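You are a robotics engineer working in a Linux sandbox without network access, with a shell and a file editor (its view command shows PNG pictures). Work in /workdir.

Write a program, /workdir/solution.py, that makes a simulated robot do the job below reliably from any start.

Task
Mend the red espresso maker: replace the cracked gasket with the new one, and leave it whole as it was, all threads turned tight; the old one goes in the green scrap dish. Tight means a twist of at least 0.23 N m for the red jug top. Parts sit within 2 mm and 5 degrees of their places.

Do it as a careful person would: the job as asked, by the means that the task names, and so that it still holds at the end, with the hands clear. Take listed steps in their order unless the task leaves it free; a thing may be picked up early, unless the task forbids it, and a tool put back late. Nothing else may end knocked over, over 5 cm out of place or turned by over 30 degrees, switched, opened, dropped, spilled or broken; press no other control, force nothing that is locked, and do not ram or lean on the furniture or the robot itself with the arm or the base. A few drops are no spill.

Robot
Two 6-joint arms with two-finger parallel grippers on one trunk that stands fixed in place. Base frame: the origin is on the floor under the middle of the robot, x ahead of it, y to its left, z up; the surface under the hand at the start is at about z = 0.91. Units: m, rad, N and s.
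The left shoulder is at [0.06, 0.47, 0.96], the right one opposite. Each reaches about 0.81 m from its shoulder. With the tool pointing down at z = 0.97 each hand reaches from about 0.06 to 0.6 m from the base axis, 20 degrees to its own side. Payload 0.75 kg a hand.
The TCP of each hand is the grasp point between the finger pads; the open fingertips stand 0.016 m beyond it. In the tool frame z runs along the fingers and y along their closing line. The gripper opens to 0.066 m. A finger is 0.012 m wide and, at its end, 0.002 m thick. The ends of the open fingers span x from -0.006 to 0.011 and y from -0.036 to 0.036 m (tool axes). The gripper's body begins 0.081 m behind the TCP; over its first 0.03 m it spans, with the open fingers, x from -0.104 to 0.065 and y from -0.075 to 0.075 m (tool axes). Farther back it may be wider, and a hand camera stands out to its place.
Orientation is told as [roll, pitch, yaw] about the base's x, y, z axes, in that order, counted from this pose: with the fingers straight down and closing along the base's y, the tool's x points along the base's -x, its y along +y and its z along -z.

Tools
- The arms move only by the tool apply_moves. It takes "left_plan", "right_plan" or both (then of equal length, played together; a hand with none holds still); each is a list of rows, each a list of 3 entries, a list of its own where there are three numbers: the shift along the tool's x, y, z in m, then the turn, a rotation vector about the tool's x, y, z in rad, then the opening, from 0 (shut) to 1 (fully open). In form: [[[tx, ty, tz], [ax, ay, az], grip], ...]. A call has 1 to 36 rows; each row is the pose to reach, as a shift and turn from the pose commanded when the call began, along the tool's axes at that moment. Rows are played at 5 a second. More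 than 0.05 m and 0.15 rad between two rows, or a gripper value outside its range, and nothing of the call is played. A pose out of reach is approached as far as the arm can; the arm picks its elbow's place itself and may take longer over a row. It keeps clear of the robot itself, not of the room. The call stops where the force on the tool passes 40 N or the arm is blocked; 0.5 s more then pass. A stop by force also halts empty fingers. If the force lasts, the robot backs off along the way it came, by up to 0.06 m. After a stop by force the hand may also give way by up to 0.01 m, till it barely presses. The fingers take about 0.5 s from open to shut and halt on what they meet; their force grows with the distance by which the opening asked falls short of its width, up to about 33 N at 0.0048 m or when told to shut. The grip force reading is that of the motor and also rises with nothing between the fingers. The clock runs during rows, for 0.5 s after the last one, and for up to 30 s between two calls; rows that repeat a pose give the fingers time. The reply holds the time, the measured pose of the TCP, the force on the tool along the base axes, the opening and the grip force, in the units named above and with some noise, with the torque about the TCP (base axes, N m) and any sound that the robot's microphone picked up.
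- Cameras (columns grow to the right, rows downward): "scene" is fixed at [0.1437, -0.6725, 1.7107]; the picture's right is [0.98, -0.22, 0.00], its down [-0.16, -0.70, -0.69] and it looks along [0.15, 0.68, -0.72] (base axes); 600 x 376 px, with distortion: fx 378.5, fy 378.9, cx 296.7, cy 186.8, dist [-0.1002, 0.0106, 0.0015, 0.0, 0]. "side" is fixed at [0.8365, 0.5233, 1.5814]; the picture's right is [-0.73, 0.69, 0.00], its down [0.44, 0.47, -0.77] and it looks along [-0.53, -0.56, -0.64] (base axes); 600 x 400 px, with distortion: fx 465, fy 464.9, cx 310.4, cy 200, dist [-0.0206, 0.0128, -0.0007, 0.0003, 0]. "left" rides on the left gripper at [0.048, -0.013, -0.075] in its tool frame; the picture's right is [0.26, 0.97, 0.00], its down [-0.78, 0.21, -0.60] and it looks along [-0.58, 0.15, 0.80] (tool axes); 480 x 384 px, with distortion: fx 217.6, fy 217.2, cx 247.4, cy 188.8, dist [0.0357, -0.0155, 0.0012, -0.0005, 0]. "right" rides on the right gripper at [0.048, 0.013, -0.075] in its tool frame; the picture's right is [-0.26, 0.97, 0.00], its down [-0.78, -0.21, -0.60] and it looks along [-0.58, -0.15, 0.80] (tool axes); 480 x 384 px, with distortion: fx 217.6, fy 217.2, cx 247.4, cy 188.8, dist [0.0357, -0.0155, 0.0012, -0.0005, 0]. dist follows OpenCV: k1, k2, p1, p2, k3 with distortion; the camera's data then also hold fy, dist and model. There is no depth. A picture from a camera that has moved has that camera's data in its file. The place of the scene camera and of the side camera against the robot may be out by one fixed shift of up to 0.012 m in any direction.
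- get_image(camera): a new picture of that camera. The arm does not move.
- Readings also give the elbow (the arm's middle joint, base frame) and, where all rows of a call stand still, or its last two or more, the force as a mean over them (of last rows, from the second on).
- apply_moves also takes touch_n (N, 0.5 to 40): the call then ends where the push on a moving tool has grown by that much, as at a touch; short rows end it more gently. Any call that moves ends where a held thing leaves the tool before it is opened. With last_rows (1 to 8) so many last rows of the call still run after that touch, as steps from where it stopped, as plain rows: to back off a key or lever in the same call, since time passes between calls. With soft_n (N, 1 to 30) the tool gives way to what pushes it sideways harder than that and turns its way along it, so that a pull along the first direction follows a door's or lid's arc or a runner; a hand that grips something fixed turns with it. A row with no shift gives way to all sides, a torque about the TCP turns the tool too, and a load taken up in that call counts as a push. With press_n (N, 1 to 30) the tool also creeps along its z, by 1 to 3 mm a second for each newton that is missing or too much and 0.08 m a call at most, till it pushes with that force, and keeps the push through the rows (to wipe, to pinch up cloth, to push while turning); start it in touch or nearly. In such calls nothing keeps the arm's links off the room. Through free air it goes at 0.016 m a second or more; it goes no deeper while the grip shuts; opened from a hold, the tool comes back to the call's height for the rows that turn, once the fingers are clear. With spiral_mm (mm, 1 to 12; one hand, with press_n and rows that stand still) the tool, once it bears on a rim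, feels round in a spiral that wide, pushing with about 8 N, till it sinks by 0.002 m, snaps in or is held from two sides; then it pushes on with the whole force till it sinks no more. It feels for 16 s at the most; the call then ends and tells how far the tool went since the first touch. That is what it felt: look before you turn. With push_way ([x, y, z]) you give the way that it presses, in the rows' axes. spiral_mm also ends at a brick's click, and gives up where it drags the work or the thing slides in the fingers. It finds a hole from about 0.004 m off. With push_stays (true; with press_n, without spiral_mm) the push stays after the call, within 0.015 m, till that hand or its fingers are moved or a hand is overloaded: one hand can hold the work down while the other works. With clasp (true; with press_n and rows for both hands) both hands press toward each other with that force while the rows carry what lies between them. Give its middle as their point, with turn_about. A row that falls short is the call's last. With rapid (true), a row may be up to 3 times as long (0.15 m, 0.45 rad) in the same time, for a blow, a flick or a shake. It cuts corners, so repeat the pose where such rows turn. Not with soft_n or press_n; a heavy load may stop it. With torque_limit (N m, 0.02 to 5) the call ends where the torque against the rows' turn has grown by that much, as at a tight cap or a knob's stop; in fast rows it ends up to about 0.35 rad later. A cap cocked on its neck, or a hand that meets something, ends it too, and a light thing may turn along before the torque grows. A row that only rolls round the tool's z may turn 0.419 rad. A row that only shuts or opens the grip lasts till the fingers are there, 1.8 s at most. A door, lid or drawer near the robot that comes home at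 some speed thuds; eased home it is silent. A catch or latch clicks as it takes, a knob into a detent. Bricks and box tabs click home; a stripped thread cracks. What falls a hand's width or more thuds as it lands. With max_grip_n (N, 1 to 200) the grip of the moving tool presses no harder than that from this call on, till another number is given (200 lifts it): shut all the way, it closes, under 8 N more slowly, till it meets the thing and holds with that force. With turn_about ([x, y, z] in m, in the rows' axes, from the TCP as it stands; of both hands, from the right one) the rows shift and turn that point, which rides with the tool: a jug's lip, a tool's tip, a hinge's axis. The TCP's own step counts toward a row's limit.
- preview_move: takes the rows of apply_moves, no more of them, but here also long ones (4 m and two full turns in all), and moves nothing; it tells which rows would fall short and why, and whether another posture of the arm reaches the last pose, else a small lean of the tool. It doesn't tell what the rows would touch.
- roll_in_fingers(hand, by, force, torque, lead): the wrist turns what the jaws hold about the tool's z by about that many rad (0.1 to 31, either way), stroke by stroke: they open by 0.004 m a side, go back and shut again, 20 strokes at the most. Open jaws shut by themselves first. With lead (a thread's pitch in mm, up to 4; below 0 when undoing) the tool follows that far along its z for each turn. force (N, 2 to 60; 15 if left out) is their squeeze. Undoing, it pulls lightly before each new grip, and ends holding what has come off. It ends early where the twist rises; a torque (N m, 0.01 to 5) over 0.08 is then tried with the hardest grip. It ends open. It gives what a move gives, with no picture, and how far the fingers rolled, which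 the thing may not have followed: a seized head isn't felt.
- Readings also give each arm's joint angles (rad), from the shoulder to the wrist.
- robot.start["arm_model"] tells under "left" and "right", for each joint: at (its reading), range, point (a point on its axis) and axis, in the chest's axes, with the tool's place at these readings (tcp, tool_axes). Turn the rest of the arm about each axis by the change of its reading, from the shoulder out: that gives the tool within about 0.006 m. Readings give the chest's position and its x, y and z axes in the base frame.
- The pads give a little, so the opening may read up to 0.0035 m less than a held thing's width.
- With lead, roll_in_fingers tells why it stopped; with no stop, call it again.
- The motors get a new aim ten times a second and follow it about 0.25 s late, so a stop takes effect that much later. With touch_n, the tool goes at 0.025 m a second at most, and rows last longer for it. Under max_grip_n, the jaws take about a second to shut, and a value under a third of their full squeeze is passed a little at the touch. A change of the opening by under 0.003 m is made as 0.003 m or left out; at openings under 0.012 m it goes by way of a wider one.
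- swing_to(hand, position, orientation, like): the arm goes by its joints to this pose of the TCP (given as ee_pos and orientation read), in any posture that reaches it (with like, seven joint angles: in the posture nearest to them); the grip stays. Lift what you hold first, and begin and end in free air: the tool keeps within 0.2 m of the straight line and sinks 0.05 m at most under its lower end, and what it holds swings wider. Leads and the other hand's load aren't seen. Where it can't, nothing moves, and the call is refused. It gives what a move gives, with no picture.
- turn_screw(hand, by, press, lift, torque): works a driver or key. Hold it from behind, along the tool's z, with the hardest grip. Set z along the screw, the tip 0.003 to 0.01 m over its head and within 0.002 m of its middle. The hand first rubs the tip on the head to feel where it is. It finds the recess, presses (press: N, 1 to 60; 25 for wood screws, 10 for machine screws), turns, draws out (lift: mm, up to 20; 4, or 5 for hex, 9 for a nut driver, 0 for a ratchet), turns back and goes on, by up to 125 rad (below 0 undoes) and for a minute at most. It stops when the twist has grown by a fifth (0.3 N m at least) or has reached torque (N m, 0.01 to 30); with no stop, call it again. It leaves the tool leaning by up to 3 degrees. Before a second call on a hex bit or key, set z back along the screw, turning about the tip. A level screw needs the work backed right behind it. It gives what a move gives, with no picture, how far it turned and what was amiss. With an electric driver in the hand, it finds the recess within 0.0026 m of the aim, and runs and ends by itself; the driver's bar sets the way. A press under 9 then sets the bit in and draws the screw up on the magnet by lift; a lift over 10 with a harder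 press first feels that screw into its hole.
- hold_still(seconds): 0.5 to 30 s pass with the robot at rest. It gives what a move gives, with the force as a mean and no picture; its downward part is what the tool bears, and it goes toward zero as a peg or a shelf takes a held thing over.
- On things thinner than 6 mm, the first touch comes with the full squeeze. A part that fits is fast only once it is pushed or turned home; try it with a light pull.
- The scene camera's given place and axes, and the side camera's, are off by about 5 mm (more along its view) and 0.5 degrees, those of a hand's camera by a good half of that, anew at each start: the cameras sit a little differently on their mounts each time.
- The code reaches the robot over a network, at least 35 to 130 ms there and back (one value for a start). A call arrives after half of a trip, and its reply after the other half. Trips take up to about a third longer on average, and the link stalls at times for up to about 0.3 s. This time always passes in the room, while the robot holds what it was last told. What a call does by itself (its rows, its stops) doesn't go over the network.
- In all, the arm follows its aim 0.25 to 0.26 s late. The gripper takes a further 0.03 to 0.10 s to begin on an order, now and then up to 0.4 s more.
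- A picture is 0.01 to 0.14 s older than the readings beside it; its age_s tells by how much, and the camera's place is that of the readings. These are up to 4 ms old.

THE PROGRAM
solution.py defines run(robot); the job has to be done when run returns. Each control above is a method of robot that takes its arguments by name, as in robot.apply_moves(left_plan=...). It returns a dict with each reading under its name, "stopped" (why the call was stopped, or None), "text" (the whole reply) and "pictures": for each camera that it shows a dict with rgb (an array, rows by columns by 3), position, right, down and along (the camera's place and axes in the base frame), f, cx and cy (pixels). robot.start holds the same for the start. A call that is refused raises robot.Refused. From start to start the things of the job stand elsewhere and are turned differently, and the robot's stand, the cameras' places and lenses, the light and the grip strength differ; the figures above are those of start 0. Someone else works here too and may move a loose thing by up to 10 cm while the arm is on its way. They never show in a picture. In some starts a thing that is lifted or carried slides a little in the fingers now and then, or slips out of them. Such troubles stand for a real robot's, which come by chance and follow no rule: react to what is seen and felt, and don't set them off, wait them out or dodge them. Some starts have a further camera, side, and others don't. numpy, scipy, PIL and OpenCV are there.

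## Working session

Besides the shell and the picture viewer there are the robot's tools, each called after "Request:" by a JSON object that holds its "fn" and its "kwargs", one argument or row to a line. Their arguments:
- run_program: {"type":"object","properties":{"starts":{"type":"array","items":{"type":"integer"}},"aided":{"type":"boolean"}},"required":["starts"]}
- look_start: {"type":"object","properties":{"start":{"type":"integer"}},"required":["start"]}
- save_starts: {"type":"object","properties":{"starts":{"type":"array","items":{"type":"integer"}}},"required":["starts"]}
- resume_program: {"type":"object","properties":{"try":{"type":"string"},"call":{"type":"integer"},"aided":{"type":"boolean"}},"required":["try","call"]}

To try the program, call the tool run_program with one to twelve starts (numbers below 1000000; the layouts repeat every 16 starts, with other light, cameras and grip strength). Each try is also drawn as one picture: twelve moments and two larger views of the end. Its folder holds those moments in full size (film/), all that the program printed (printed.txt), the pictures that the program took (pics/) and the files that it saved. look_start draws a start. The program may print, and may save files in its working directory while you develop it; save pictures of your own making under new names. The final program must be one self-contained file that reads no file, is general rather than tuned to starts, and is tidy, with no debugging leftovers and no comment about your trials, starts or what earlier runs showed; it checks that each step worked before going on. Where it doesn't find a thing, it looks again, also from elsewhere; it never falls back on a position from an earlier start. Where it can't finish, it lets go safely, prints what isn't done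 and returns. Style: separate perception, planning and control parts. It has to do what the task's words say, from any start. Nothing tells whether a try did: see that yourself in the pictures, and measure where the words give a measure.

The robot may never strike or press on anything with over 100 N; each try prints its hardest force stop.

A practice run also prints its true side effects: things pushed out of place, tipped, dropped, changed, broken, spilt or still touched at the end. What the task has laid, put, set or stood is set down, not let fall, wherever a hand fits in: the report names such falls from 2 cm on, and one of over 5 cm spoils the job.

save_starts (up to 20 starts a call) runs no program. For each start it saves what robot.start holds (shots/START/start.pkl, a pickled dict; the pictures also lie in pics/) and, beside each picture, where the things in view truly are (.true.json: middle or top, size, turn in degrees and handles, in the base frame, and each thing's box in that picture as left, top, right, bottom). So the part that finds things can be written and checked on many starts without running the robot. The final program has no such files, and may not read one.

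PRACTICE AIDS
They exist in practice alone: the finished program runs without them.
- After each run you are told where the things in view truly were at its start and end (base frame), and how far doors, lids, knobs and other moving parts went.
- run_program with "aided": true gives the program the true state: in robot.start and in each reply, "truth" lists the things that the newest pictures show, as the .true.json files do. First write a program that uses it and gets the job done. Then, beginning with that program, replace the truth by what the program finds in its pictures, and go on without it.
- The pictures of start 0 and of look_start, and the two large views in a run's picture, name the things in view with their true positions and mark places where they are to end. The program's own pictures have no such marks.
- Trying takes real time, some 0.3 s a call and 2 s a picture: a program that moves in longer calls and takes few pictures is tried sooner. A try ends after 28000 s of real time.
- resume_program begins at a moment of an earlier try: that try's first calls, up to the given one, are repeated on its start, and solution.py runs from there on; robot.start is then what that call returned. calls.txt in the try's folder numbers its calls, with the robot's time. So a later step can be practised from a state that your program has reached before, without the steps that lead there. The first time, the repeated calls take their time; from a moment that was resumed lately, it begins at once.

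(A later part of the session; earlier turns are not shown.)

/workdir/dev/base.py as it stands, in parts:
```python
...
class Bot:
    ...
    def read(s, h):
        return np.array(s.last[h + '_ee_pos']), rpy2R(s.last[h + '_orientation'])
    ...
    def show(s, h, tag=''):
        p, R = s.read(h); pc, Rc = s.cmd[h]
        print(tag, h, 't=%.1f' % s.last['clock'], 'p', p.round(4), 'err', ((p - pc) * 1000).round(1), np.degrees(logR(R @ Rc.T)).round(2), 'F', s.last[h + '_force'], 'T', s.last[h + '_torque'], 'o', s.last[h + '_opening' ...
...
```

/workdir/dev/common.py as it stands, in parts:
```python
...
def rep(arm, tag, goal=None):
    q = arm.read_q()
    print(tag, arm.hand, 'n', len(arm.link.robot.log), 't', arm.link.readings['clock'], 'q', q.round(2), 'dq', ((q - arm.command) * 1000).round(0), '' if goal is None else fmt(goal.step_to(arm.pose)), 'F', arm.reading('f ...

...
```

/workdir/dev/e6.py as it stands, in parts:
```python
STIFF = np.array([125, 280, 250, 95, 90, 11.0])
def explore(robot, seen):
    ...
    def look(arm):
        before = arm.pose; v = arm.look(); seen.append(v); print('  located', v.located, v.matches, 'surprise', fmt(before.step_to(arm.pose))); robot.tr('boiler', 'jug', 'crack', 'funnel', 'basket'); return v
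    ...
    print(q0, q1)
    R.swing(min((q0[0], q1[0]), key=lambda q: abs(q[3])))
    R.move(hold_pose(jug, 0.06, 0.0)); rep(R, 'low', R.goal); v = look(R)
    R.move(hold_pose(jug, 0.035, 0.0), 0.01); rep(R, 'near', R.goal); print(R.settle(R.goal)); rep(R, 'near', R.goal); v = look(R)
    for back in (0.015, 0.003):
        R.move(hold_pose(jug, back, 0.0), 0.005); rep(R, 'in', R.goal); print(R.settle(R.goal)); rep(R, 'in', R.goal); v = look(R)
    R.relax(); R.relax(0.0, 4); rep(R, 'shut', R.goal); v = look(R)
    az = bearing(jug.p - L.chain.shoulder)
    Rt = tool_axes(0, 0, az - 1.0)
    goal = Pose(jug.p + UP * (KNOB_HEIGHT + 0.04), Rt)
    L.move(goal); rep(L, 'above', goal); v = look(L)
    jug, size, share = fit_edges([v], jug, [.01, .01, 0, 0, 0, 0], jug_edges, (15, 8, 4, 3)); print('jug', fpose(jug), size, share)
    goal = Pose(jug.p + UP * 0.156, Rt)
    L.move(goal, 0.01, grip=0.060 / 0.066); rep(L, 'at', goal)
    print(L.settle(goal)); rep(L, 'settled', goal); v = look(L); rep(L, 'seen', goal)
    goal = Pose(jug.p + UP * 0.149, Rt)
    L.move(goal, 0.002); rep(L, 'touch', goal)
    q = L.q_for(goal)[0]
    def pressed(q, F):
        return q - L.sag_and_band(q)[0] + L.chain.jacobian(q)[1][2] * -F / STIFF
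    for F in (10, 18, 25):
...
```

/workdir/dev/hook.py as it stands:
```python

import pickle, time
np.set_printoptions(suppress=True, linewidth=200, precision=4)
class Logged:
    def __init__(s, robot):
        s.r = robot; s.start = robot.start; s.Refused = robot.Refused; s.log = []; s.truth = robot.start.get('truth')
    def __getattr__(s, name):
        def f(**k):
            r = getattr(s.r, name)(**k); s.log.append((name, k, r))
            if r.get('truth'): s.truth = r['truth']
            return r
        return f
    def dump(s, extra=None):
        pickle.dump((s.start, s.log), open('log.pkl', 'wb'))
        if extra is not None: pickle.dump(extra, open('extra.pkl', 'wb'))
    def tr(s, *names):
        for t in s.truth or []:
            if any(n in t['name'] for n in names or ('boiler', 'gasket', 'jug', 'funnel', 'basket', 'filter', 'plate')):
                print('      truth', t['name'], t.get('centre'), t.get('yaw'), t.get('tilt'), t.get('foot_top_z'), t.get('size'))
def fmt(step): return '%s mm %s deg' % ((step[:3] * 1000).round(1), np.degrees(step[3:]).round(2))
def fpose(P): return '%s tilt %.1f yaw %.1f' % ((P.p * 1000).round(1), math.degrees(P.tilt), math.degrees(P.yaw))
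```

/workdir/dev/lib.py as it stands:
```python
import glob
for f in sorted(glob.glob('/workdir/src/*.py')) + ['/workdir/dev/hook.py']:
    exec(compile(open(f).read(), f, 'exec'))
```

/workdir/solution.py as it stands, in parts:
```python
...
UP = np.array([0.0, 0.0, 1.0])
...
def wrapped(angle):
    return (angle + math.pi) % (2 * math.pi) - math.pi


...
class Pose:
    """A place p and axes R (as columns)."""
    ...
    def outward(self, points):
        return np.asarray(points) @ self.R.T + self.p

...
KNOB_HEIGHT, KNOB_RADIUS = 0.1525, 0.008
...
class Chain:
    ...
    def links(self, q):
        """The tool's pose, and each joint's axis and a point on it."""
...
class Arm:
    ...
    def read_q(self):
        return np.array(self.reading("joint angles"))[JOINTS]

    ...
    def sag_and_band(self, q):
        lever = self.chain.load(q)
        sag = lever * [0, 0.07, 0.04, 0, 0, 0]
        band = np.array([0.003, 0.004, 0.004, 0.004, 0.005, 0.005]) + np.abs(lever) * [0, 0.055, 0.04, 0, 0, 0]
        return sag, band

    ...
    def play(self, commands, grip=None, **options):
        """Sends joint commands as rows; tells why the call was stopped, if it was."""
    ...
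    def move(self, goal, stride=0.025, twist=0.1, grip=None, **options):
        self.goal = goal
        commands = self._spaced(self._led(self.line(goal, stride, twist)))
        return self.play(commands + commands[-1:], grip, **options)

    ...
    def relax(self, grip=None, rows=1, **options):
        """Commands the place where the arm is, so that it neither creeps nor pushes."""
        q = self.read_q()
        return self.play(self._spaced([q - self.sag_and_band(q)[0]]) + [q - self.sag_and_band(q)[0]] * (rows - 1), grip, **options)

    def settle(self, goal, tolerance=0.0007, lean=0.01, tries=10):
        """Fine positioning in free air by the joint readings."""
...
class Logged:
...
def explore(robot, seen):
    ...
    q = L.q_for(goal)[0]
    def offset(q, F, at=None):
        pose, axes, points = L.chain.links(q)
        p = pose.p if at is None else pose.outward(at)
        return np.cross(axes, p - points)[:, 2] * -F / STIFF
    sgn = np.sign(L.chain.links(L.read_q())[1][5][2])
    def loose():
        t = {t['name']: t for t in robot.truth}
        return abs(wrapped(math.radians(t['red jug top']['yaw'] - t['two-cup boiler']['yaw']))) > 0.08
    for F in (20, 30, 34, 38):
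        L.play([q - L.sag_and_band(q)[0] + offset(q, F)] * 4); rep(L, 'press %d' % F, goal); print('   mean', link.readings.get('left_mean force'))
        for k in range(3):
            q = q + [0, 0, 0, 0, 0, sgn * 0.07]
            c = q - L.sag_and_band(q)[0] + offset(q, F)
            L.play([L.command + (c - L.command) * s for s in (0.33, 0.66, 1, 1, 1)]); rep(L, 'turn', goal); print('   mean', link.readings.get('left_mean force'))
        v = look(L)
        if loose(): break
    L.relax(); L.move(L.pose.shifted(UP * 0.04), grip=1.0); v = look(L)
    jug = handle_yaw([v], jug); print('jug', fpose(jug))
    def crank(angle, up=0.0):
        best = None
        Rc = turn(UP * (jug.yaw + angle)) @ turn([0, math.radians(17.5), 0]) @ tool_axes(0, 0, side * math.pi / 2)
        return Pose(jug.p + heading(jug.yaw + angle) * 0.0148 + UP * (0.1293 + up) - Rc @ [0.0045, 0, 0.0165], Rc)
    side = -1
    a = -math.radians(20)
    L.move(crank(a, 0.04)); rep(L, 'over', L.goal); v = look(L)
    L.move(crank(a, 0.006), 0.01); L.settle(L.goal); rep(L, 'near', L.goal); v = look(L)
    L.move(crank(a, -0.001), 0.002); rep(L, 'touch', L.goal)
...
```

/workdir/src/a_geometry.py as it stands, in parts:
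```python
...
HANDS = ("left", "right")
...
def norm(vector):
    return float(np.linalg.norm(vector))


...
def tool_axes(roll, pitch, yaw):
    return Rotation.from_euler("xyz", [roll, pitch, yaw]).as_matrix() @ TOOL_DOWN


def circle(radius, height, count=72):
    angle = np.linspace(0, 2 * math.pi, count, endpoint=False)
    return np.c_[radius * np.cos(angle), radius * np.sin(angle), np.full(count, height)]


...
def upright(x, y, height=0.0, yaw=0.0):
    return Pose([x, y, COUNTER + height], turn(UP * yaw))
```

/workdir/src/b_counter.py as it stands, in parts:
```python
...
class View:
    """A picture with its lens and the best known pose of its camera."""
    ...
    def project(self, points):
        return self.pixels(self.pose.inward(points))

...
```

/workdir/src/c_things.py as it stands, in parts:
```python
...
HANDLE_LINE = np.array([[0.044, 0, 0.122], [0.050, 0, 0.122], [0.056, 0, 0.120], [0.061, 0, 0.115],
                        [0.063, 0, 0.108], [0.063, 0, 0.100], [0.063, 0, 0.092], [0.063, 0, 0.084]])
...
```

```bash
cd /workdir; sed -n '/^touch/,$p' runs/008_start0/printed.txt | grep -v located | cut -c1-230 | sed 's/ \[0.9[0-9]*, [0-9.]*\] \[0.*//'
```

```text
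touch left n 59 t 62.5 q [ 0.79  0.42  0.97  0.11  1.75 -1.01] dq [-2. 37. -5. -2.  9. -2.] [-0.2  1.1  2. ] mm [-0.   -0.06  0.03] deg F [4.3, -4.0, 2.6] T [0.1, 0.09, -0.03] o 0.066 0.1 None
press 20 left n 60 t 63.9 q [ 0.79  0.42  0.98  0.11  1.75 -1.01] dq [  1. -16. -10.   2.  -3.  -1.] [-0.6  0.7  1.4] mm [-0.05 -0.26 -0.07] deg F [5.2, -5.1, 21.7] T [0.1, -0.02, 0.06] o 0.066 0.0 None
   mean [5.26, -5.85, 20.93]
turn left n 61 t 65.5 q [ 0.79  0.42  0.98  0.11  1.75 -0.96] dq [  1. -16. -10.   2.  -1. -17.] [-0.8  1.   1.4] mm [ 0.03 -0.18  3.02] deg F [-0.2, 0.3, 13.5] T [-0.08, -0.24, -0.16] o 0.066 0.3 None
   mean [1.24, -1.12, 16.03]
turn left n 62 t 67.1 q [ 0.79  0.42  0.98  0.11  1.75 -0.89] dq [  1. -16. -10.   2.  -1. -16.] [-0.8  1.   1.4] mm [ 0.02 -0.19  7.09] deg F [2.6, -2.6, 17.1] T [0.04, -0.11, -0.15] o 0.066 0.1 None
   mean [2.28, -2.39, 17.45]
turn left n 63 t 68.7 q [ 0.79  0.42  0.98  0.11  1.75 -0.82] dq [  1. -16. -10.   2.  -1. -16.] [-0.8  1.   1.4] mm [ 0.01 -0.19 11.1 ] deg F [-0.8, -0.7, 12.5] T [-0.07, -0.23, -0.11] o 0.066 0.0 None
   mean [0.22, -0.48, 13.72]
      truth two-cup boiler [0.378, 0.116, 0.939] -135.0 0
      truth red jug top [0.387, 0.124, 1.013] -135.0 0
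press 30 left n 65 t 70.7 q [ 0.79  0.42  0.99  0.1   1.74 -0.82] dq [  1. -37. -17.   3.  -4. -14.] [-0.7  1.5  2. ] mm [-0.11 -0.32 11.35] deg F [5.5, -5.6, 29.8] T [0.06, -0.11, -0.17] o 0.066 0.0 None
   mean [4.84, -5.47, 27.63]
turn left n 66 t 72.3 q [ 0.79  0.42  0.99  0.1   1.75 -0.76] dq [  1. -37. -15.   3.  -2. -32.] [-1.1  2.   1.4] mm [ 0.07 -0.18 14.33] deg F [-1.3, 0.8, 20.1] T [-0.06, -0.41, -0.39] o 0.066 0.1 None
   mean [0.48, -0.4, 24.19]
turn left n 67 t 73.9 q [ 0.79  0.42  0.99  0.1   1.75 -0.69] dq [  1. -35. -17.   1.  -0. -25.] [-0.8  2.2  1.1] mm [ 0.22 -0.22 18.76] deg F [-0.1, 0.2, 20.5] T [-0.03, -0.17, -0.38] o 0.066 0.0 None
   mean [-2.01, 2.09, 19.03]
turn left n 68 t 75.5 q [ 0.79  0.42  0.98  0.1   1.75 -0.62] dq [  2. -35. -19.  -1.   2. -25.] [-0.9  2.2  1.7] mm [ 0.27 -0.33 22.73] deg F [-2.6, 3.0, 18.3] T [-0.11, -0.31, -0.37] o 0.066 0.2 None
   mean [-2.1, 3.33, 19.76]
      truth two-cup boiler [0.378, 0.116, 0.939] -135.0 0
      truth red jug top [0.386, 0.124, 1.013] -133.0 0
press 34 left n 70 t 77.7 q [ 0.79  0.42  0.99  0.1   1.75 -0.61] dq [  2. -41. -22.  -0.   2. -23.] [-1.   2.3  0.8] mm [ 0.32 -0.27 22.83] deg F [5.5, -4.8, 36.1] T [0.14, -0.06, -0.3] o 0.066 0.1 None
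   mean [4.94, -4.65, 33.59]
turn left n 71 t 79.3 q [ 0.79  0.42  0.99  0.1   1.75 -0.57] dq [  2. -43. -22.  -0.   2. -46.] [-1.1  2.5  1.7] mm [ 0.21 -0.34 25.52] deg F [0.3, 2.4, 27.6] T [-0.11, -0.25, -0.56] o 0.0661 0.0 None
   mean [-0.32, 1.24, 28.77]
turn left n 72 t 80.9 q [ 0.79  0.42  0.99  0.1   1.76 -0.47] dq [  2. -41. -22.  -0.   7. -18.] [-1.6  3.1  0.8] mm [ 0.56 -0.17 31.14] deg F [0.6, 0.2, 27.4] T [0.08, 0.08, -0.24] o 0.066 0.0 None
   mean [-1.54, 2.02, 24.36]
turn left n 73 t 82.5 q [ 0.79  0.42  0.99  0.1   1.75 -0.41] dq [  2. -41. -22.  -0.   3. -31.] [-1.1  2.5  0.8] mm [ 0.35 -0.29 34.4 ] deg F [3.4, -3.3, 33.1] T [0.23, -0.07, -0.45] o 0.066 0.2 None
   mean [2.9, -2.89, 33.3]
      truth two-cup boiler [0.378, 0.116, 0.939] -135.0 0
      truth red jug top [0.386, 0.125, 1.013] -131.0 0
press 38 left n 75 t 84.7 q [ 0.79  0.42  0.99  0.1   1.75 -0.41] dq [  2. -50. -22.   1.   2. -29.] [-1.7  2.9  0.9] mm [ 0.33 -0.24 34.5 ] deg F [2.1, -2.2, 35.3] T [0.08, -0.17, -0.44] o 0.066 0.2 None
   mean [2.88, -2.15, 35.92]
turn left n 76 t 85.8 q [ 0.79  0.41  0.99  0.1   1.75 -0.39] dq [0. 0. 0. 0. 0. 0.] [-2.   2.7  2. ] mm [ 0.17 -0.19 35.85] deg F [-3.3, 3.2, -0.3] T [-0.15, -0.08, 0.1] o 0.066 0.0 stopped in row 3 (left hand): the force on the 
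   mean None
turn left n 77 t 87.5 q [ 0.79  0.41  0.99  0.1   1.75 -0.28] dq [  2. -51. -24.   1.   2. -38.] [-1.6  2.8  2. ] mm [ 0.15 -0.34 42.  ] deg F [0.6, 0.5, 21.8] T [-0.06, -0.05, -0.34] o 0.066 0.5 None
   mean [1.34, -0.85, 22.13]
turn left n 78 t 89.1 q [ 0.79  0.41  0.99  0.1   1.75 -0.21] dq [  2. -51. -22.   3.   2. -35.] [-2.1  2.7  1.4] mm [ 0.21 -0.2  46.17] deg F [1.0, -1.0, 25.8] T [-0.14, 0.1, -0.28] o 0.066 0.0 None
   mean [1.02, -1.57, 27.61]
      truth two-cup boiler [0.378, 0.116, 0.939] -135.0 0
      truth red jug top [0.386, 0.125, 1.013] -131.0 0
      truth two-cup boiler [0.378, 0.116, 0.939] -135.0 0
      truth red jug top [0.386, 0.125, 1.013] -131.0 0
jug [380.2 123.4 910. ] tilt 0.0 yaw 50.0
over left n 83 t 94.6 q [ 0.64  0.64  0.47  0.44  2.11 -0.24] dq [  1.  -8.  -2.  -3.   7. -11.] [-0.9  2.6  9.9] mm [-0.7  -0.93 -0.41] deg F [-10.9, 6.8, -6.4] T [-0.05, -0.09, 0.04] o 0.066 0.0 None
      truth two-cup boiler [0.378, 0.116, 0.939] -135.0 0
      truth red jug top [0.386, 0.125, 1.013] -131.0 0
near left n 95 t 105.6 q [ 0.64  0.56  0.77  0.41  1.92 -0.31] dq [ -3.  43. -25.   3.  15.  -4.] [-1.1 -0.1  1.9] mm [-0.11 -0.07 -0.55] deg F [8.7, -5.1, 2.1] T [0.15, 0.08, -0.05] o 0.066 0.0 None
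      truth two-cup boiler [0.378, 0.116, 0.939] -135.0 0
      truth red jug top [0.386, 0.125, 1.013] -131.0 0
touch left n 97 t 108.2 q [ 0.64  0.54  0.81  0.41  1.89 -0.32] dq [  3.  31.  -8.   0.   5. -11.] [-1.1  0.2  7.9] mm [-0.83 -0.97 -0.9 ] deg F [9.9, -7.4, 3.5] T [0.13, 0.01, -0.02] o 0.066 0.1 None
A [-0.0164  0.0072  0.1459]
press left n 98 t 109.6 q [ 0.64  0.54  0.82  0.39  1.89 -0.33] dq [  1. -19.  -4.   5.   1. -14.] [1.2 2.5 1. ] mm [ 0.37 -1.02 -0.81] deg F [3.2, -2.4, 9.7] T [0.06, 0.3, -0.02] o 0.066 0.0 None
      truth two-cup boiler [0.378, 0.116, 0.939] -135.0 0
      truth red jug top [0.386, 0.125, 1.013] -131.0 0
crank left n 100 t 112.1 q [ 0.63  0.52  0.85  0.4   1.86 -0.3 ] dq [ -1.  -6. -12.  11.   8. -24.] [1.  3.3 0.7] mm [ 0.12 -0.72 -1.21] deg F [7.5, -3.1, 15.4] T [0.02, 0.46, -0.19] o 0.066 0.1 None
   mean [6.46, -3.67, 15.34]
crank left n 101 t 113.7 q [ 0.63  0.51  0.88  0.4   1.84 -0.27] dq [ -3.  -5. -15.  13.   9. -42.] [1.3 3.7 0.5] mm [-0.06 -0.8  -2.17] deg F [8.7, -4.7, 15.1] T [-0.07, 0.28, -0.44] o 0.066 0.1 None
   mean [8.08, -4.22, 14.78]
      truth two-cup boiler [0.378, 0.116, 0.939] -135.0 0
      truth red jug top [0.386, 0.125, 1.013] -131.0 0
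crank left n 103 t 116.1 q [ 0.63  0.48  0.92  0.4   1.81 -0.24] dq [ -2.  -6. -14.  12.  -0. -49.] [2.1 2.4 0.6] mm [-0.38 -1.33 -2.43] deg F [10.0, -6.5, 15.4] T [-0.14, 0.23, -0.52] o 0.066 0.3 None
   mean [10.6, -6.32, 15.25]
crank left n 104 t 117.7 q [ 0.63  0.47  0.94  0.4   1.78 -0.19] dq [ -0.  -4. -21.  15.   4. -42.] [1.5 1.6 1.1] mm [-0.32 -1.14 -2.24] deg F [8.5, -6.6, 11.3] T [-0.05, 0.09, -0.42] o 0.066 0.0 None
   mean [5.51, -3.89, 11.37]
      truth two-cup boiler [0.377, 0.117, 0.94] -134.0 1
      truth red jug top [0.384, 0.126, 1.014] -130.0 1
crank left n 106 t 120.0 q [ 0.62  0.45  0.97  0.41  1.76 -0.15] dq [  1.  -4. -24.  15.   2. -49.] [1.9 1.2 1.7] mm [-0.46 -1.41 -2.58] deg F [11.2, -10.1, 16.2] T [-0.01, 0.04, -0.43] o 0.066 0.2 None
   mean [12.69, -9.49, 15.99]
crank left n 107 t 121.6 q [ 0.62  0.44  1.    0.41  1.73 -0.1 ] dq [  2.  -1. -29.  15.   1. -45.] [2.2 0.3 1.5] mm [-0.4  -1.45 -2.46] deg F [13.1, -9.5, 15.0] T [-0.12, 0.08, -0.51] o 0.066 0.0 None
   mean [13.28, -9.5, 15.76]
      truth two-cup boiler [0.376, 0.118, 0.94] -133.0 2
      truth red jug top [0.382, 0.128, 1.014] -130.0 2
crank left n 109 t 123.9 q [ 0.62  0.41  1.03  0.41  1.7  -0.07] dq [ -0.  -8. -20.  16.  -9. -50.] [2.7 1.  2. ] mm [-0.63 -1.8  -2.43] deg F [13.4, -10.9, 16.2] T [-0.18, 0.09, -0.57] o 0.066 0.1 None
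   mean [13.31, -9.78, 16.2]
crank left n 110 t 125.5 q [ 0.62  0.4   1.06  0.4   1.68 -0.02] dq [ -1.  -7. -23.  15.  -6. -44.] [2.6 1.2 2. ] mm [-0.4  -1.69 -2.2 ] deg F [12.9, -9.8, 16.7] T [-0.06, 0.01, -0.49] o 0.066 0.0 None
   mean [13.46, -10.1, 16.1]
      truth two-cup boiler [0.373, 0.12, 0.94] -133.0 2
      truth red jug top [0.378, 0.13, 1.014] -129.0 2
crank left n 112 t 127.8 q [0.62 0.38 1.08 0.4  1.66 0.02] dq [ -1.  -3. -27.  16.  -4. -51.] [2.7 1.1 1.1] mm [-0.29 -1.59 -2.6 ] deg F [13.6, -8.7, 16.2] T [-0.14, 0.03, -0.52] o 0.066 0.1 None
   mean [13.73, -10.22, 16.04]
crank left n 113 t 129.4 q [0.62 0.37 1.1  0.4  1.64 0.09] dq [ -3.  -2. -30.  15.  -4. -26.] [3.8 1.8 0.9] mm [ 0.03 -1.26 -1.12] deg F [14.0, -8.3, 16.1] T [-0.06, 0.14, -0.22] o 0.066 0.0 None
   mean [13.89, -9.37, 16.06]
      truth two-cup boiler [0.371, 0.122, 0.94] -130.0 2
      truth red jug top [0.376, 0.132, 1.014] -125.0 2
crank left n 115 t 131.8 q [0.62 0.35 1.13 0.4  1.61 0.13] dq [ -5.  -4. -28.  13.  -2. -34.] [3.9 3.5 0.9] mm [ 0.22 -1.3  -1.47] deg F [13.0, -8.9, 16.0] T [-0.17, 0.16, -0.34] o 0.066 0.0 None
   mean [13.81, -8.33, 15.67]
crank left n 116 t 133.4 q [0.62 0.33 1.17 0.39 1.58 0.18] dq [ -6. -13. -16.  13. -12. -31.] [3.4 4.4 1.4] mm [ 0.05 -1.53 -1.1 ] deg F [13.2, -8.5, 15.4] T [-0.21, 0.12, -0.23] o 0.066 0.0 None
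   mean [14.13, -9.11, 16.5]
      truth two-cup boiler [0.371, 0.123, 0.94] -129.0 1
      truth red jug top [0.375, 0.133, 1.014] -119.0 1
crank left n 118 t 135.7 q [0.62 0.32 1.18 0.39 1.57 0.23] dq [-11.  -6. -25.  16.  -5. -27.] [5.1 5.3 0.9] mm [ 0.21 -1.13 -0.74] deg F [14.3, -8.6, 15.5] T [-0.21, 0.11, -0.22] o 0.066 0.0 None
   mean [13.77, -8.25, 16.22]
crank left n 119 t 137.3 q [0.62 0.3  1.21 0.39 1.54 0.28] dq [-13. -11. -18.  16. -12. -26.] [5.2 6.3 0.3] mm [ 0.17 -1.15 -0.46] deg F [13.4, -8.0, 16.3] T [-0.22, 0.16, -0.11] o 0.066 0.1 None
   mean [14.32, -8.25, 15.83]
      truth two-cup boiler [0.371, 0.123, 0.94] -129.0 1
      truth red jug top [0.374, 0.134, 1.014] -113.0 1
crank left n 121 t 139.5 q [0.62 0.28 1.23 0.38 1.52 0.33] dq [-13. -11. -21.  17.  -8. -26.] [4.5 6.3 1.5] mm [ 0.16 -1.04 -0.55] deg F [10.7, -5.2, 14.2] T [-0.32, 0.12, -0.14] o 0.066 0.1 None
   mean [13.11, -6.19, 16.13]
crank left n 122 t 141.2 q [0.62 0.27 1.25 0.38 1.51 0.39] dq [-15.  -9. -23.  16.  -3. -19.] [4.7 7.5 0.6] mm [ 0.48 -0.66 -0.08] deg F [13.4, -5.6, 14.9] T [-0.36, 0.19, -0.06] o 0.066 0.1 None
   mean [13.08, -5.87, 15.65]
      truth two-cup boiler [0.37, 0.123, 0.939] -129.0 1
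      truth red jug top [0.373, 0.134, 1.014] -106.0 1
crank left n 124 t 143.5 q [0.62 0.26 1.27 0.37 1.49 0.44] dq [-16. -10. -23.  19.  -3. -17.] [4.4 7.4 0.6] mm [ 0.4  -0.47  0.07] deg F [11.9, -5.8, 15.8] T [-0.33, 0.2, -0.05] o 0.066 0.3 None
   mean [11.85, -5.89, 15.65]
crank left n 125 t 145.1 q [0.62 0.24 1.29 0.36 1.47 0.49] dq [-18. -10. -24.  19.  -3. -18.] [4.8 8.  1. ] mm [ 0.39 -0.47  0.12] deg F [11.8, -5.6, 16.2] T [-0.43, 0.14, 0.04] o 0.066 0.3 None
   mean [12.51, -5.57, 16.26]
      truth two-cup boiler [0.37, 0.123, 0.939] -129.0 0
      truth red jug top [0.372, 0.134, 1.013] -100.0 0
crank left n 127 t 147.4 q [0.63 0.23 1.31 0.35 1.45 0.55] dq [-19. -13. -20.  15.  -6. -12.] [4.9 9.1 0.5] mm [ 0.55 -0.46  0.52] deg F [12.1, -4.6, 15.5] T [-0.39, 0.11, 0.05] o 0.066 0.0 None
   mean [11.74, -4.39, 15.17]
crank left n 128 t 149.0 q [0.63 0.22 1.32 0.34 1.44 0.6 ] dq [-20. -10. -24.  12.  -1. -14.] [ 5.3 10.  -0.2] mm [ 0.92 -0.31  0.4 ] deg F [10.4, -3.7, 15.8] T [-0.39, 0.13, -0.03] o 0.066 0.0 None
   mean [10.84, -2.77, 15.84]
      truth two-cup boiler [0.37, 0.123, 0.939] -129.0 0
      truth red jug top [0.371, 0.134, 1.013] -94.0 0
      truth two-cup boiler [0.37, 0.123, 0.939] -129.0 0
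      truth red jug top [0.371, 0.134, 1.013] -94.0 0
```

```bash
cd /workdir; python3 - <<'EOF'
s=open('dev/e6.py').read()
s=s[:s.index("    goal = Pose(jug.p + UP * 0.156, Rt)")]
s=s.replace("az - 1.0","az - 2.0")
s+='''    def offset(q, F, at=None):
        pose, axes, points = L.chain.links(q)
        p = pose.p if at is None else pose.outward(at)
        return np.cross(axes, p - points)[:, 2] * -F / STIFF
    sgn = np.sign(L.chain.links(L.read_q())[1][5][2])
    def loose():
        t = {t['name']: t for t in robot.truth}
        return abs(wrapped(math.radians(t['red jug top']['yaw'] - t['two-cup boiler']['yaw']))) > 0.08
    def roll(by, step, **k):
        n = int(abs(by) / step + 0.5); c = L.command.copy()
        why = L.play([c + [0, 0, 0, 0, 0, sgn * by * (i + 1) / n] for i in range(n)], **k)
        rep(L, 'roll %s %s' % (by, k)); print('     ', why)
        if why: L.relax()
    goal = Pose(jug.p + UP * KNOB_HEIGHT - Rt @ [0.001, 0, 0.009], Rt)
    L.move(goal, 0.01, grip=0.5); print(L.settle(goal)); v = look(L); print(L.settle(goal)); rep(L, 'settled', goal)
    L.relax(); L.relax(0.0, 3); rep(L, 'shut', goal); v = look(L)
    for lim in (0.15, 0.2, 0.25, 0.3, 0.4):
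        roll(0.3, 0.05, torque_limit=lim); v = look(L)
    roll(0.6, 0.14); v = look(L)
    if not loose():
        q = L.read_q()
        L.play([q - L.sag_and_band(q)[0] + offset(q, 25)] * 4); rep(L, 'press', goal); print('   mean', link.readings.get('left_mean force')); v = look(L)
        roll(0.6, 0.1); v = look(L)
    roll(0.6, 0.1); v = look(L)
    look(R)
'''
open('dev/e8.py','w').write(s)
EOF
cat src/*.py dev/hook.py dev/common.py dev/e8.py > solution.py
cat > dev/show.sh <<'EOF'
#!/bin/bash
# show.sh RUN [from-pattern]
d=$(ls -d /workdir/runs/$1* | tail -1)
sed -n "/${2:-.}/,\$p" $d/printed.txt | grep -v '^  located True' | cut -c1-${3:-230} | sed 's/ \[0.9[0-9]*, [0-9.]*\] \[0.*//'
EOF
chmod +x dev/show.sh
```

```text
(no output)
```

Request:
{"fn": "run_program", "kwargs": {
  "starts": [0],
  "aided": true
}}

```text
start 0: the program ran to its end; ended at 88 s after 86 calls; force stops 0; side effects: sp boiler is still touched; sp top is still touched; picture: runs/009_start0/film.png
truly, at the start (base frame, m): two-cup boiler middle [0.379, 0.115, 0.939], turned -136.0 degrees; new gasket middle [0.442, -0.023, 0.932], turned -96.0 degrees; red jug top middle [0.387, 0.123, 1.013], turned -136.0 degrees; scrap top [0.485, 0.299, 0.914], turned 148.0 degrees; green scrap dish middle [0.485, 0.299, 0.919], turned 148.0 degrees; spares box middle [0.442, -0.023, 0.92], turned -96.0 degrees; kitchen scale tare button middle [0.664, 0.185, 0.929], slid to -0.0 (shut 0.0, open 0.002)
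truly, at the end (base frame, m): two-cup boiler middle [0.379, 0.115, 0.939], turned -134.0 degrees; new gasket middle [0.442, -0.023, 0.932], turned -96.0 degrees; red jug top middle [0.388, 0.123, 1.013], turned -134.0 degrees; scrap top [0.485, 0.299, 0.914], turned 148.0 degrees; spares box middle [0.442, -0.023, 0.92], turned -96.0 degrees; green scrap dish middle [0.485, 0.299, 0.919], turned 148.0 degrees; pantry cupboard drawer middle [0.54, 0.285, 0.781], slid to 0.0 (shut 0.0, open 0.475); kitchen scale tare button middle [0.664, 0.185, 0.929], slid to -0.0 (shut 0.0, open 0.002); saucer middle [0.7, 0.05, 0.918], turned -90.0 degrees; top cutlery unit drawer middle [0.54, -0.148, 0.78], slid to 0.0 (shut 0.0, open 0.475); saucer middle [0.68, -0.09, 0.918], turned -90.0 degrees; kitchen scale middle [0.75, 0.24, 0.919], turned -90.0 degrees; second cutlery unit drawer middle [0.54, -0.148, 0.637], slid to 0.0 (shut 0.0, open 0.475)
truly, parts that move: kitchen scale tare button slides from 0 (shut) to 2 (open) mm: -0 at the start, -0 to -0 on the way, -0 at the end; pantry cupboard drawer slides from 0 (shut) to 475 (open) mm: 0 at the start, 0 to 0 on the way, 0 at the end; top cutlery unit drawer slides from 0 (shut) to 475 (open) mm: 0 at the start, 0 to 0 on the way, 0 at the end; second cutlery unit drawer slides from 0 (shut) to 475 (open) mm: 0 at the start, 0 to 0 on the way, 0 at the end
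, 0.074, 0.107]
roll 0.3 {'torque_limit': 0.4} left n 76 t 78.4 q [ 0.79  0.44  0.89  0.11  1.81 -1.06] dq [  2.  21.   7.  -3.   5. -35.]  F [-6.3, 4.9, -13.9] T [-0.15, -0.1, -0.18] o 0.0151 32.7 None
      None
  located True 372 surprise [ 0.9  0.1 -0.5] mm [-0.06  0.04  0.19] deg
      truth two-cup boiler [0.381, 0.115, 0.942] -134.0 1 [0.912, 0.972] [0.077, 0.077, 0.058]
      truth red jug top [0.388, 0.122, 1.016] -134.0 1 [0.962, 1.071] [0.117, 0.074, 0.107]
roll 0.6 {} left n 78 t 80.3 q [ 0.79  0.44  0.88  0.11  1.81 -0.46] dq [  2.  21.   5.  -1.   5. -40.]  F [3.9, -3.2, -2.4] T [0.12, 0.07, -0.2] o 0.0151 32.6 None
      None
  located True 362 surprise [ 0.4 -0.3  0.2] mm [-0.05 -0.04  0.04] deg
      truth two-cup boiler [0.381, 0.115, 0.942] -134.0 1 [0.912, 0.971] [0.077, 0.077, 0.058]
      truth red jug top [0.388, 0.122, 1.016] -134.0 1 [0.962, 1.07] [0.117, 0.074, 0.107]
press left n 80 t 82.4 q [ 0.79  0.44  0.91  0.11  1.8  -0.47] dq [  0. -25.  -1.   2. -10.  -6.] [1.  0.6 1.1] mm [-0.37 -0.07 88.5 ] deg F [7.7, -9.6, 17.2] T [0.13, 0.1, 0.1] o 0.0151 33.0 None
   mean [7.43, -8.38, 16.35]
  located True 354 surprise [-0.2  0.1 -0.2] mm [ 0.02  0.06 -0.2 ] deg
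      truth two-cup boiler [0.379, 0.115, 0.939] -134.0 0 [0.91, 0.968] [0.077, 0.077, 0.058]
      truth red jug top [0.387, 0.123, 1.013] -134.0 0 [0.959, 1.067] [0.117, 0.074, 0.107]
roll 0.6 {} left n 82 t 84.7 q [0.79 0.44 0.91 0.11 1.81 0.1 ] dq [  1. -23.  -1.  -0.  -0. -34.]  F [-6.4, 5.0, 3.4] T [-0.1, -0.12, -0.08] o 0.015 32.7 None
      None
  located True 273 surprise [0.  0.5 0.3] mm [-0.05 -0.    0.04] deg
      truth two-cup boiler [0.379, 0.115, 0.939] -134.0 0 [0.91, 0.968] [0.077, 0.077, 0.058]
      truth red jug top [0.387, 0.123, 1.013] -134.0 0 [0.959, 1.066] [0.117, 0.074, 0.107]
roll 0.6 {} left n 84 t 87.0 q [0.8  0.44 0.91 0.11 1.81 0.7 ] dq [  5. -21.  -1.   2.  -0. -34.]  F [-1.0, -1.9, 9.9] T [0.05, -0.08, -0.14] o 0.015 33.2 None
      None
  located True 373 surprise [0.5 0.7 0.7] mm [-0.04 -0.12  0.07] deg
      truth two-cup boiler [0.379, 0.115, 0.939] -134.0 0 [0.91, 0.968] [0.077, 0.077, 0.058]
      truth red jug top [0.388, 0.123, 1.013] -134.0 0 [0.959, 1.067] [0.117, 0.074, 0.107]
  located True 121 surprise [-0.6  0.2 -0.4] mm [-0.02  0.03  0.13] deg
      truth two-cup boiler [0.379, 0.115, 0.939] -134.0 0 [0.91, 0.968] [0.077, 0.077, 0.058]
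      truth red jug top [0.388, 0.123, 1.013] -134.0 0 [0.959, 1.067] [0.117, 0.074, 0.107]
```

```bash
cd /workdir; dev/show.sh 009 '^shut right'
```

```text
shut right n 46 t 47.6 q [ 1.23  0.6   1.48 -1.74  0.45  1.98] dq [ 0. 28.  8.  1.  0.  0.] [ 0.5 -0.6 -0.2] mm [-0.13  0.05 -0.28] deg F [-0.4, -1.0, 0.0] T [-0.08, 0.03, 0.1] o 0.0612 33.1 None
      truth two-cup boiler [0.38, 0.114, 0.939] -135.0 0
      truth red jug top [0.388, 0.122, 1.013] -135.0 0
above left n 48 t 53.2 q [ 0.79  0.49  0.72  0.11  1.94 -2.01] dq [-5.  1. 23.  1. -7.  2.] [ 1.4  1.5 -0.9] mm [ 0.19 -0.04  0.08] deg F [-8.6, 7.5, -6.4] T [-0.13, -0.06, 0.02] o 0.066 0.1 None
      truth two-cup boiler [0.38, 0.114, 0.939] -135.0 0
      truth red jug top [0.388, 0.122, 1.013] -135.0 0
jug [381.2 122.5 910. ] tilt 0.0 yaw 44.0 1.000000000479373 0.8571428571428571
False
      truth two-cup boiler [0.38, 0.114, 0.939] -135.0 0
      truth red jug top [0.388, 0.122, 1.013] -135.0 0
True
settled left n 62 t 64.4 q [ 0.79  0.45  0.9   0.11  1.81 -2.01] dq [ 0.  7.  8. -0. -4.  0.] [ 0.2 -0.4 -0.5] mm [-0.09  0.06  0.07] deg F [-7.1, 5.9, -5.7] T [-0.08, -0.14, 0.05] o 0.033 0.1 None
shut left n 64 t 66.4 q [ 0.79  0.45  0.9   0.11  1.81 -2.01] dq [-2. 24.  8.  0.  2.  0.] [ 0.6  0.6 -0.5] mm [-0.01  0.13  0.18] deg F [-2.7, 2.0, -0.2] T [0.04, -0.01, -0.03] o 0.0151 33.2 None
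      truth two-cup boiler [0.38, 0.114, 0.939] -135.0 0
      truth red jug top [0.388, 0.122, 1.013] -135.0 0
roll 0.3 {'torque_limit': 0.15} left n 66 t 67.8 q [ 0.79  0.45  0.9   0.11  1.81 -1.98] dq [0. 0. 0. 0. 0. 0.]  F [-1.7, 1.5, 0.7] T [0.03, -0.05, 0.24] o 0.0151 32.6 stopped in row 3 (left hand): the torque grew by the amount as
      stopped in row 3 (left hand): the torque grew by the amount asked; the commanded pose is now the measured one
      truth two-cup boiler [0.38, 0.115, 0.941] -135.0 0
      truth red jug top [0.388, 0.122, 1.015] -135.0 0
roll 0.3 {'torque_limit': 0.2} left n 69 t 70.2 q [ 0.79  0.45  0.89  0.11  1.81 -1.92] dq [0. 0. 0. 0. 0. 0.]  F [1.1, -0.5, -1.9] T [-0.02, -0.03, 0.19] o 0.015 33.1 stopped in row 4 (left hand): the torque grew by the amount as
      stopped in row 4 (left hand): the torque grew by the amount asked; the commanded pose is now the measured one
      truth two-cup boiler [0.38, 0.115, 0.941] -134.0 1
      truth red jug top [0.388, 0.122, 1.016] -134.0 1
roll 0.3 {'torque_limit': 0.25} left n 72 t 74.0 q [ 0.79  0.45  0.89  0.11  1.81 -1.66] dq [  0.  25.   7.  -3.   4. -40.]  F [7.0, -4.1, -1.5] T [0.09, 0.09, -0.26] o 0.0151 32.6 None
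      None
      truth two-cup boiler [0.381, 0.115, 0.942] -134.0 1
      truth red jug top [0.388, 0.122, 1.016] -134.0 1
roll 0.3 {'torque_limit': 0.3} left n 74 t 76.2 q [ 0.79  0.45  0.89  0.11  1.81 -1.36] dq [  0.  23.   8.  -3.   0. -38.]  F [-0.8, 1.3, -7.8] T [-0.11, -0.1, -0.2] o 0.0151 33.1 None
      None
      truth two-cup boiler [0.381, 0.115, 0.941] -134.0 1
      truth red jug top [0.389, 0.122, 1.016] -134.0 1
roll 0.3 {'torque_limit': 0.4} left n 76 t 78.4 q [ 0.79  0.44  0.89  0.11  1.81 -1.06] dq [  2.  21.   7.  -3.   5. -35.]  F [-6.3, 4.9, -13.9] T [-0.15, -0.1, -0.18] o 0.0151 32.7 None
      None
      truth two-cup boiler [0.381, 0.115, 0.942] -134.0 1
      truth red jug top [0.388, 0.122, 1.016] -134.0 1
roll 0.6 {} left n 78 t 80.3 q [ 0.79  0.44  0.88  0.11  1.81 -0.46] dq [  2.  21.   5.  -1.   5. -40.]  F [3.9, -3.2, -2.4] T [0.12, 0.07, -0.2] o 0.0151 32.6 None
      None
      truth two-cup boiler [0.381, 0.115, 0.942] -134.0 1
      truth red jug top [0.388, 0.122, 1.016] -134.0 1
press left n 80 t 82.4 q [ 0.79  0.44  0.91  0.11  1.8  -0.47] dq [  0. -25.  -1.   2. -10.  -6.] [1.  0.6 1.1] mm [-0.37 -0.07 88.5 ] deg F [7.7, -9.6, 17.2] T [0.13, 0.1, 0.1] o 0.0151 33.0 None
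   mean [7.43, -8.38, 16.35]
      truth two-cup boiler [0.379, 0.115, 0.939] -134.0 0
      truth red jug top [0.387, 0.123, 1.013] -134.0 0
roll 0.6 {} left n 82 t 84.7 q [0.79 0.44 0.91 0.11 1.81 0.1 ] dq [  1. -23.  -1.  -0.  -0. -34.]  F [-6.4, 5.0, 3.4] T [-0.1, -0.12, -0.08] o 0.015 32.7 None
      None
      truth two-cup boiler [0.379, 0.115, 0.939] -134.0 0
      truth red jug top [0.387, 0.123, 1.013] -134.0 0
roll 0.6 {} left n 84 t 87.0 q [0.8  0.44 0.91 0.11 1.81 0.7 ] dq [  5. -21.  -1.   2.  -0. -34.]  F [-1.0, -1.9, 9.9] T [0.05, -0.08, -0.14] o 0.015 33.2 None
      None
      truth two-cup boiler [0.379, 0.115, 0.939] -134.0 0
      truth red jug top [0.388, 0.123, 1.013] -134.0 0
      truth two-cup boiler [0.379, 0.115, 0.939] -134.0 0
      truth red jug top [0.388, 0.123, 1.013] -134.0 0
```

```bash
cd /workdir; cat > dev/views.py <<'EOF'
exec(open('/workdir/dev/lib.py').read())
def load(run):
    d = sorted(glob.glob('/workdir/runs/%s*' % run))[-1]
    start, log = pickle.load(open(d + '/log.pkl', 'rb'))
    extra = pickle.load(open(d + '/extra.pkl', 'rb'))
    pics = [('scene', start['pictures']['scene'], start, start.get('truth'))]
    last = start
    for n, k, r in log:
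        if n == 'get_image': pics.append((k['camera'], r['pictures'][k['camera']], last, r.get('truth')))
        elif 'left_ee_pos' in r: last = r
    views = []
    for (cam, pic, rd, tr), e in zip(pics, extra):
        v = View(cam, pic); v.pose = Pose(e[1], e[2]); v.located = e[3]; v.truth = tr; v.readings = rd
        if cam in HANDS: v.opening = rd[cam + '_opening']
        views.append(v)
    return views
def draw(v, sets, scale=3, crop=None, gamma=0.7):
    im = (255 * (v.rgb / 255.) ** gamma).astype(np.uint8)
    im = cv2.resize(im, None, fx=scale, fy=scale, interpolation=cv2.INTER_CUBIC)
    for pts, col in sets:
        for u in v.project(np.asarray(pts).reshape(-1, 3)):
            if abs(u).max() < 5000: cv2.circle(im, tuple(((u + 0.5) * scale - 0.5).round().astype(int).tolist()), 1, col, -1)
    if crop is not None:
        c = ((v.project(crop[0]) + 0.5) * scale).astype(int); h = crop[1]
        im = cv2.copyMakeBorder(im, 2 * h, 2 * h, 2 * h, 2 * h, cv2.BORDER_CONSTANT)[c[1] + h:c[1] + 3 * h, c[0] + h:c[0] + 3 * h]
    return im
def sheet(ims, cols, out='/workdir/pics/m.png'):
    h = max(i.shape[0] for i in ims); w = max(i.shape[1] for i in ims)
    M = np.zeros((h * ((len(ims) + cols - 1) // cols), w * cols, 3), np.uint8)
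    for k, i in enumerate(ims): M[k // cols * h:k // cols * h + i.shape[0], k % cols * w:k % cols * w + i.shape[1]] = i
    cv2.imwrite(out, M[..., ::-1])
EOF
cat > dev/h1.py <<'EOF'
exec(open('/workdir/dev/views.py').read())
vs = load('009')
jug = upright(0.3814, 0.1237, 0, math.radians(44))
ims=[]
for i in (1,2,3,4,5,10):
    v=vs[i]
    grid=[[x,0,z] for x in np.arange(0.03,0.081,0.01) for z in np.arange(0.07,0.141,0.01)]
    ims.append(draw(v,[(jug.outward(HANDLE_LINE),(0,255,0)),(jug.outward(grid),(255,255,0))],6,(jug.outward([0.04,0,0.1]),280),0.55))
sheet(ims,3)
EOF
python3 dev/h1.py
```

```text
(no output)
```

View /workdir/pics/m.png

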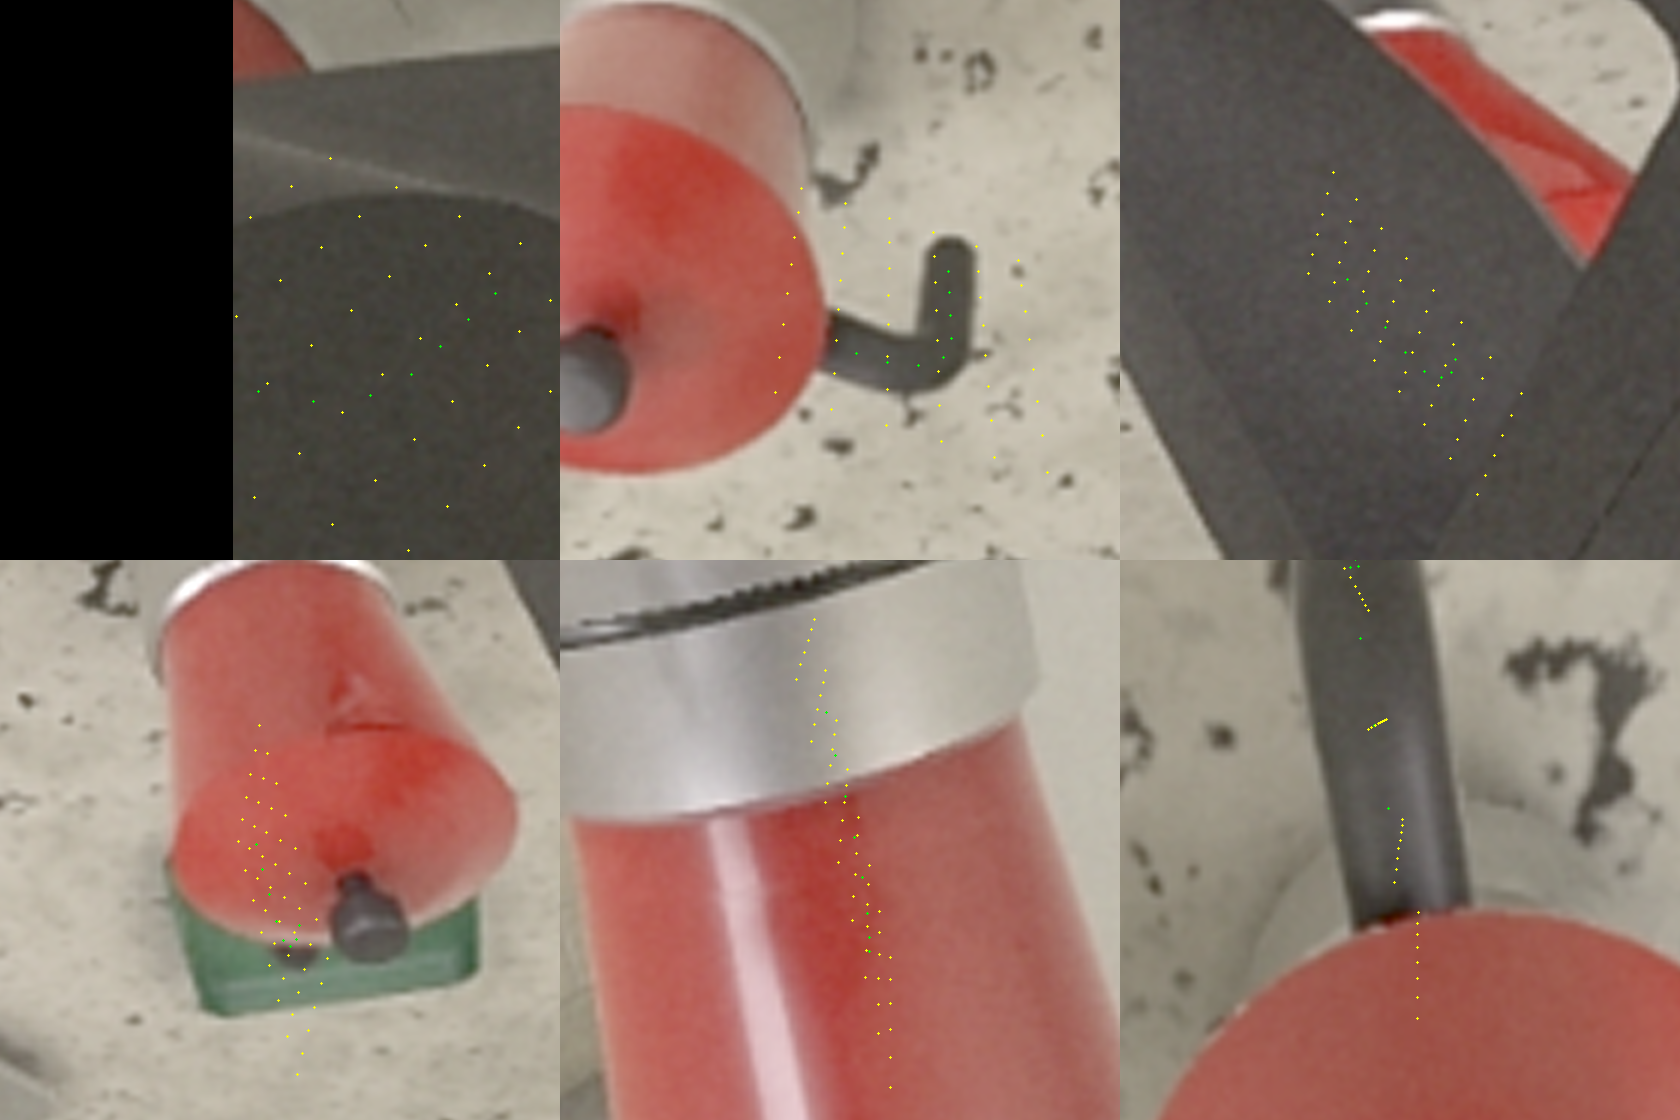

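```bash
cd /workdir; cat > dev/sp.py <<'EOF'
exec(open('/workdir/dev/lib.py').read())
def finger(side, opening=66.):
    pts=[]
    for h in np.arange(0,45,0.5):
        xi=(-0.5-0.36*h, 9.4+0.1*h); xo=(-0.5-0.36*h, 9.4+0.195*h)
        yi=0.098*h; yo=2+0.45*h
        for s in np.linspace(0,1,8):
            pts.append([xi[0]+s*(xi[1]-xi[0]), side*(opening/2+yi), 16.5-h])
            pts.append([xo[0]+s*(xo[1]-xo[0]), side*(opening/2+yo), 16.5-h])
            pts.append([xi[0], side*(opening/2+yi+s*(yo-yi)), 16.5-h])
            pts.append([xi[1]+s*(xo[1]-xi[1]), side*(opening/2+yi+s*(yo-yi)), 16.5-h])
    return np.array(pts)
H=np.vstack([[30,0,122],HANDLE_LINE*1000]); H=np.vstack([H[i]+(H[i+1]-H[i])*s for i in range(len(H)-1) for s in np.linspace(0,1,14)])
def dbody(p):
    r=np.hypot(p[:,0],p[:,1]); z=p[:,2]
    d=np.where(z<=131, r-(29.3+7.7*(z-70.5)/60.5), np.hypot(np.maximum(r-37,0),z-131))
    return d
def dhandle(p): return np.linalg.norm(p[:,None]-H,axis=2).min(1)-5.5
def gaps(x,y,yaw,flip,ztip=115):
    P=Pose([x,y,ztip+16.5],tool_axes(0,0,yaw+(math.pi if flip else 0)))
    A=P.outward(finger(-1 if flip else 1)); B=P.outward(finger(1 if flip else -1))
    return dbody(A), dhandle(B), dbody(B), A, B
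for flip in (0,1):
  for psi,xb in ((88,52),):
    def f(v):
        a,b,c,A,B=gaps(*v,flip)
        w=np.exp(-(a-a.min())/0.3); pa=(A*w[:,None]).sum(0)/w.sum()
        return [a.min(), b.min(), 0.3*(math.degrees(math.atan2(pa[1],pa[0]))-psi)]
    r=least_squares(f,[26,16,0.9],x_scale=[1,1,0.03],diff_step=1e-3)
    a,b,c,A,B=gaps(*r.x,flip)
    print(flip,r.x,np.degrees(r.x[2]),r.fun,'A',A[a.argmin()],'B',B[b.argmin()],'B-body',c.min())
    x=r.x
    def g(v):
        a,b,c,A,B=gaps(*v,flip); return [a.min()-4,b.min()-4,0.05*(v[0]-x[0]),0.05*(v[1]-x[1])]
    r=least_squares(g,x,x_scale=[1,1,0.03],diff_step=1e-3)
    a,b,c,A,B=gaps(*r.x,flip)
    print('   open',r.x,np.degrees(r.x[2]),a.min(),b.min(),c.min())
    for zt in (111,119): 
        a,b,c,A,B=gaps(*x,flip,zt); print('   z',zt,a.min(),b.min(),c.min())
EOF
python3 dev/sp.py
```

```text
0 [32.0807 18.1606  0.7171] 41.089268365506285 [0. 0. 0.] A [  1.0709  36.9845 131.    ] B [ 56.1607  -5.4059 121.    ] B-body 11.90613982563574
   open [32.0639 17.4117  0.563 ] 32.257585547836285 4.00074280605817 3.9988619766053155 7.848550657245227
   z 111 0.020588867053461968 -0.5065527549143427 12.040117768832118
   z 119 -0.01211917479404434 0.5763919193147187 11.778224675651593
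1 [30.6792 19.7335  0.8629] 49.43952138464352 [ 0.4572 -4.9141  0.4242] A [  0.3467  37.4556 131.    ] B [ 58.0895   0.5565 118.    ] B-body 16.3057958067497
   open [30.1705 14.0818  0.5423] 31.069229151305418 4.006992842604789 3.9927230818000243 9.517672211645431
   z 111 -0.3727894683006028 -5.349780151720519 15.89848675741752
   z 119 1.3151557376849208 -5.305565639508797 16.74598756521458
```

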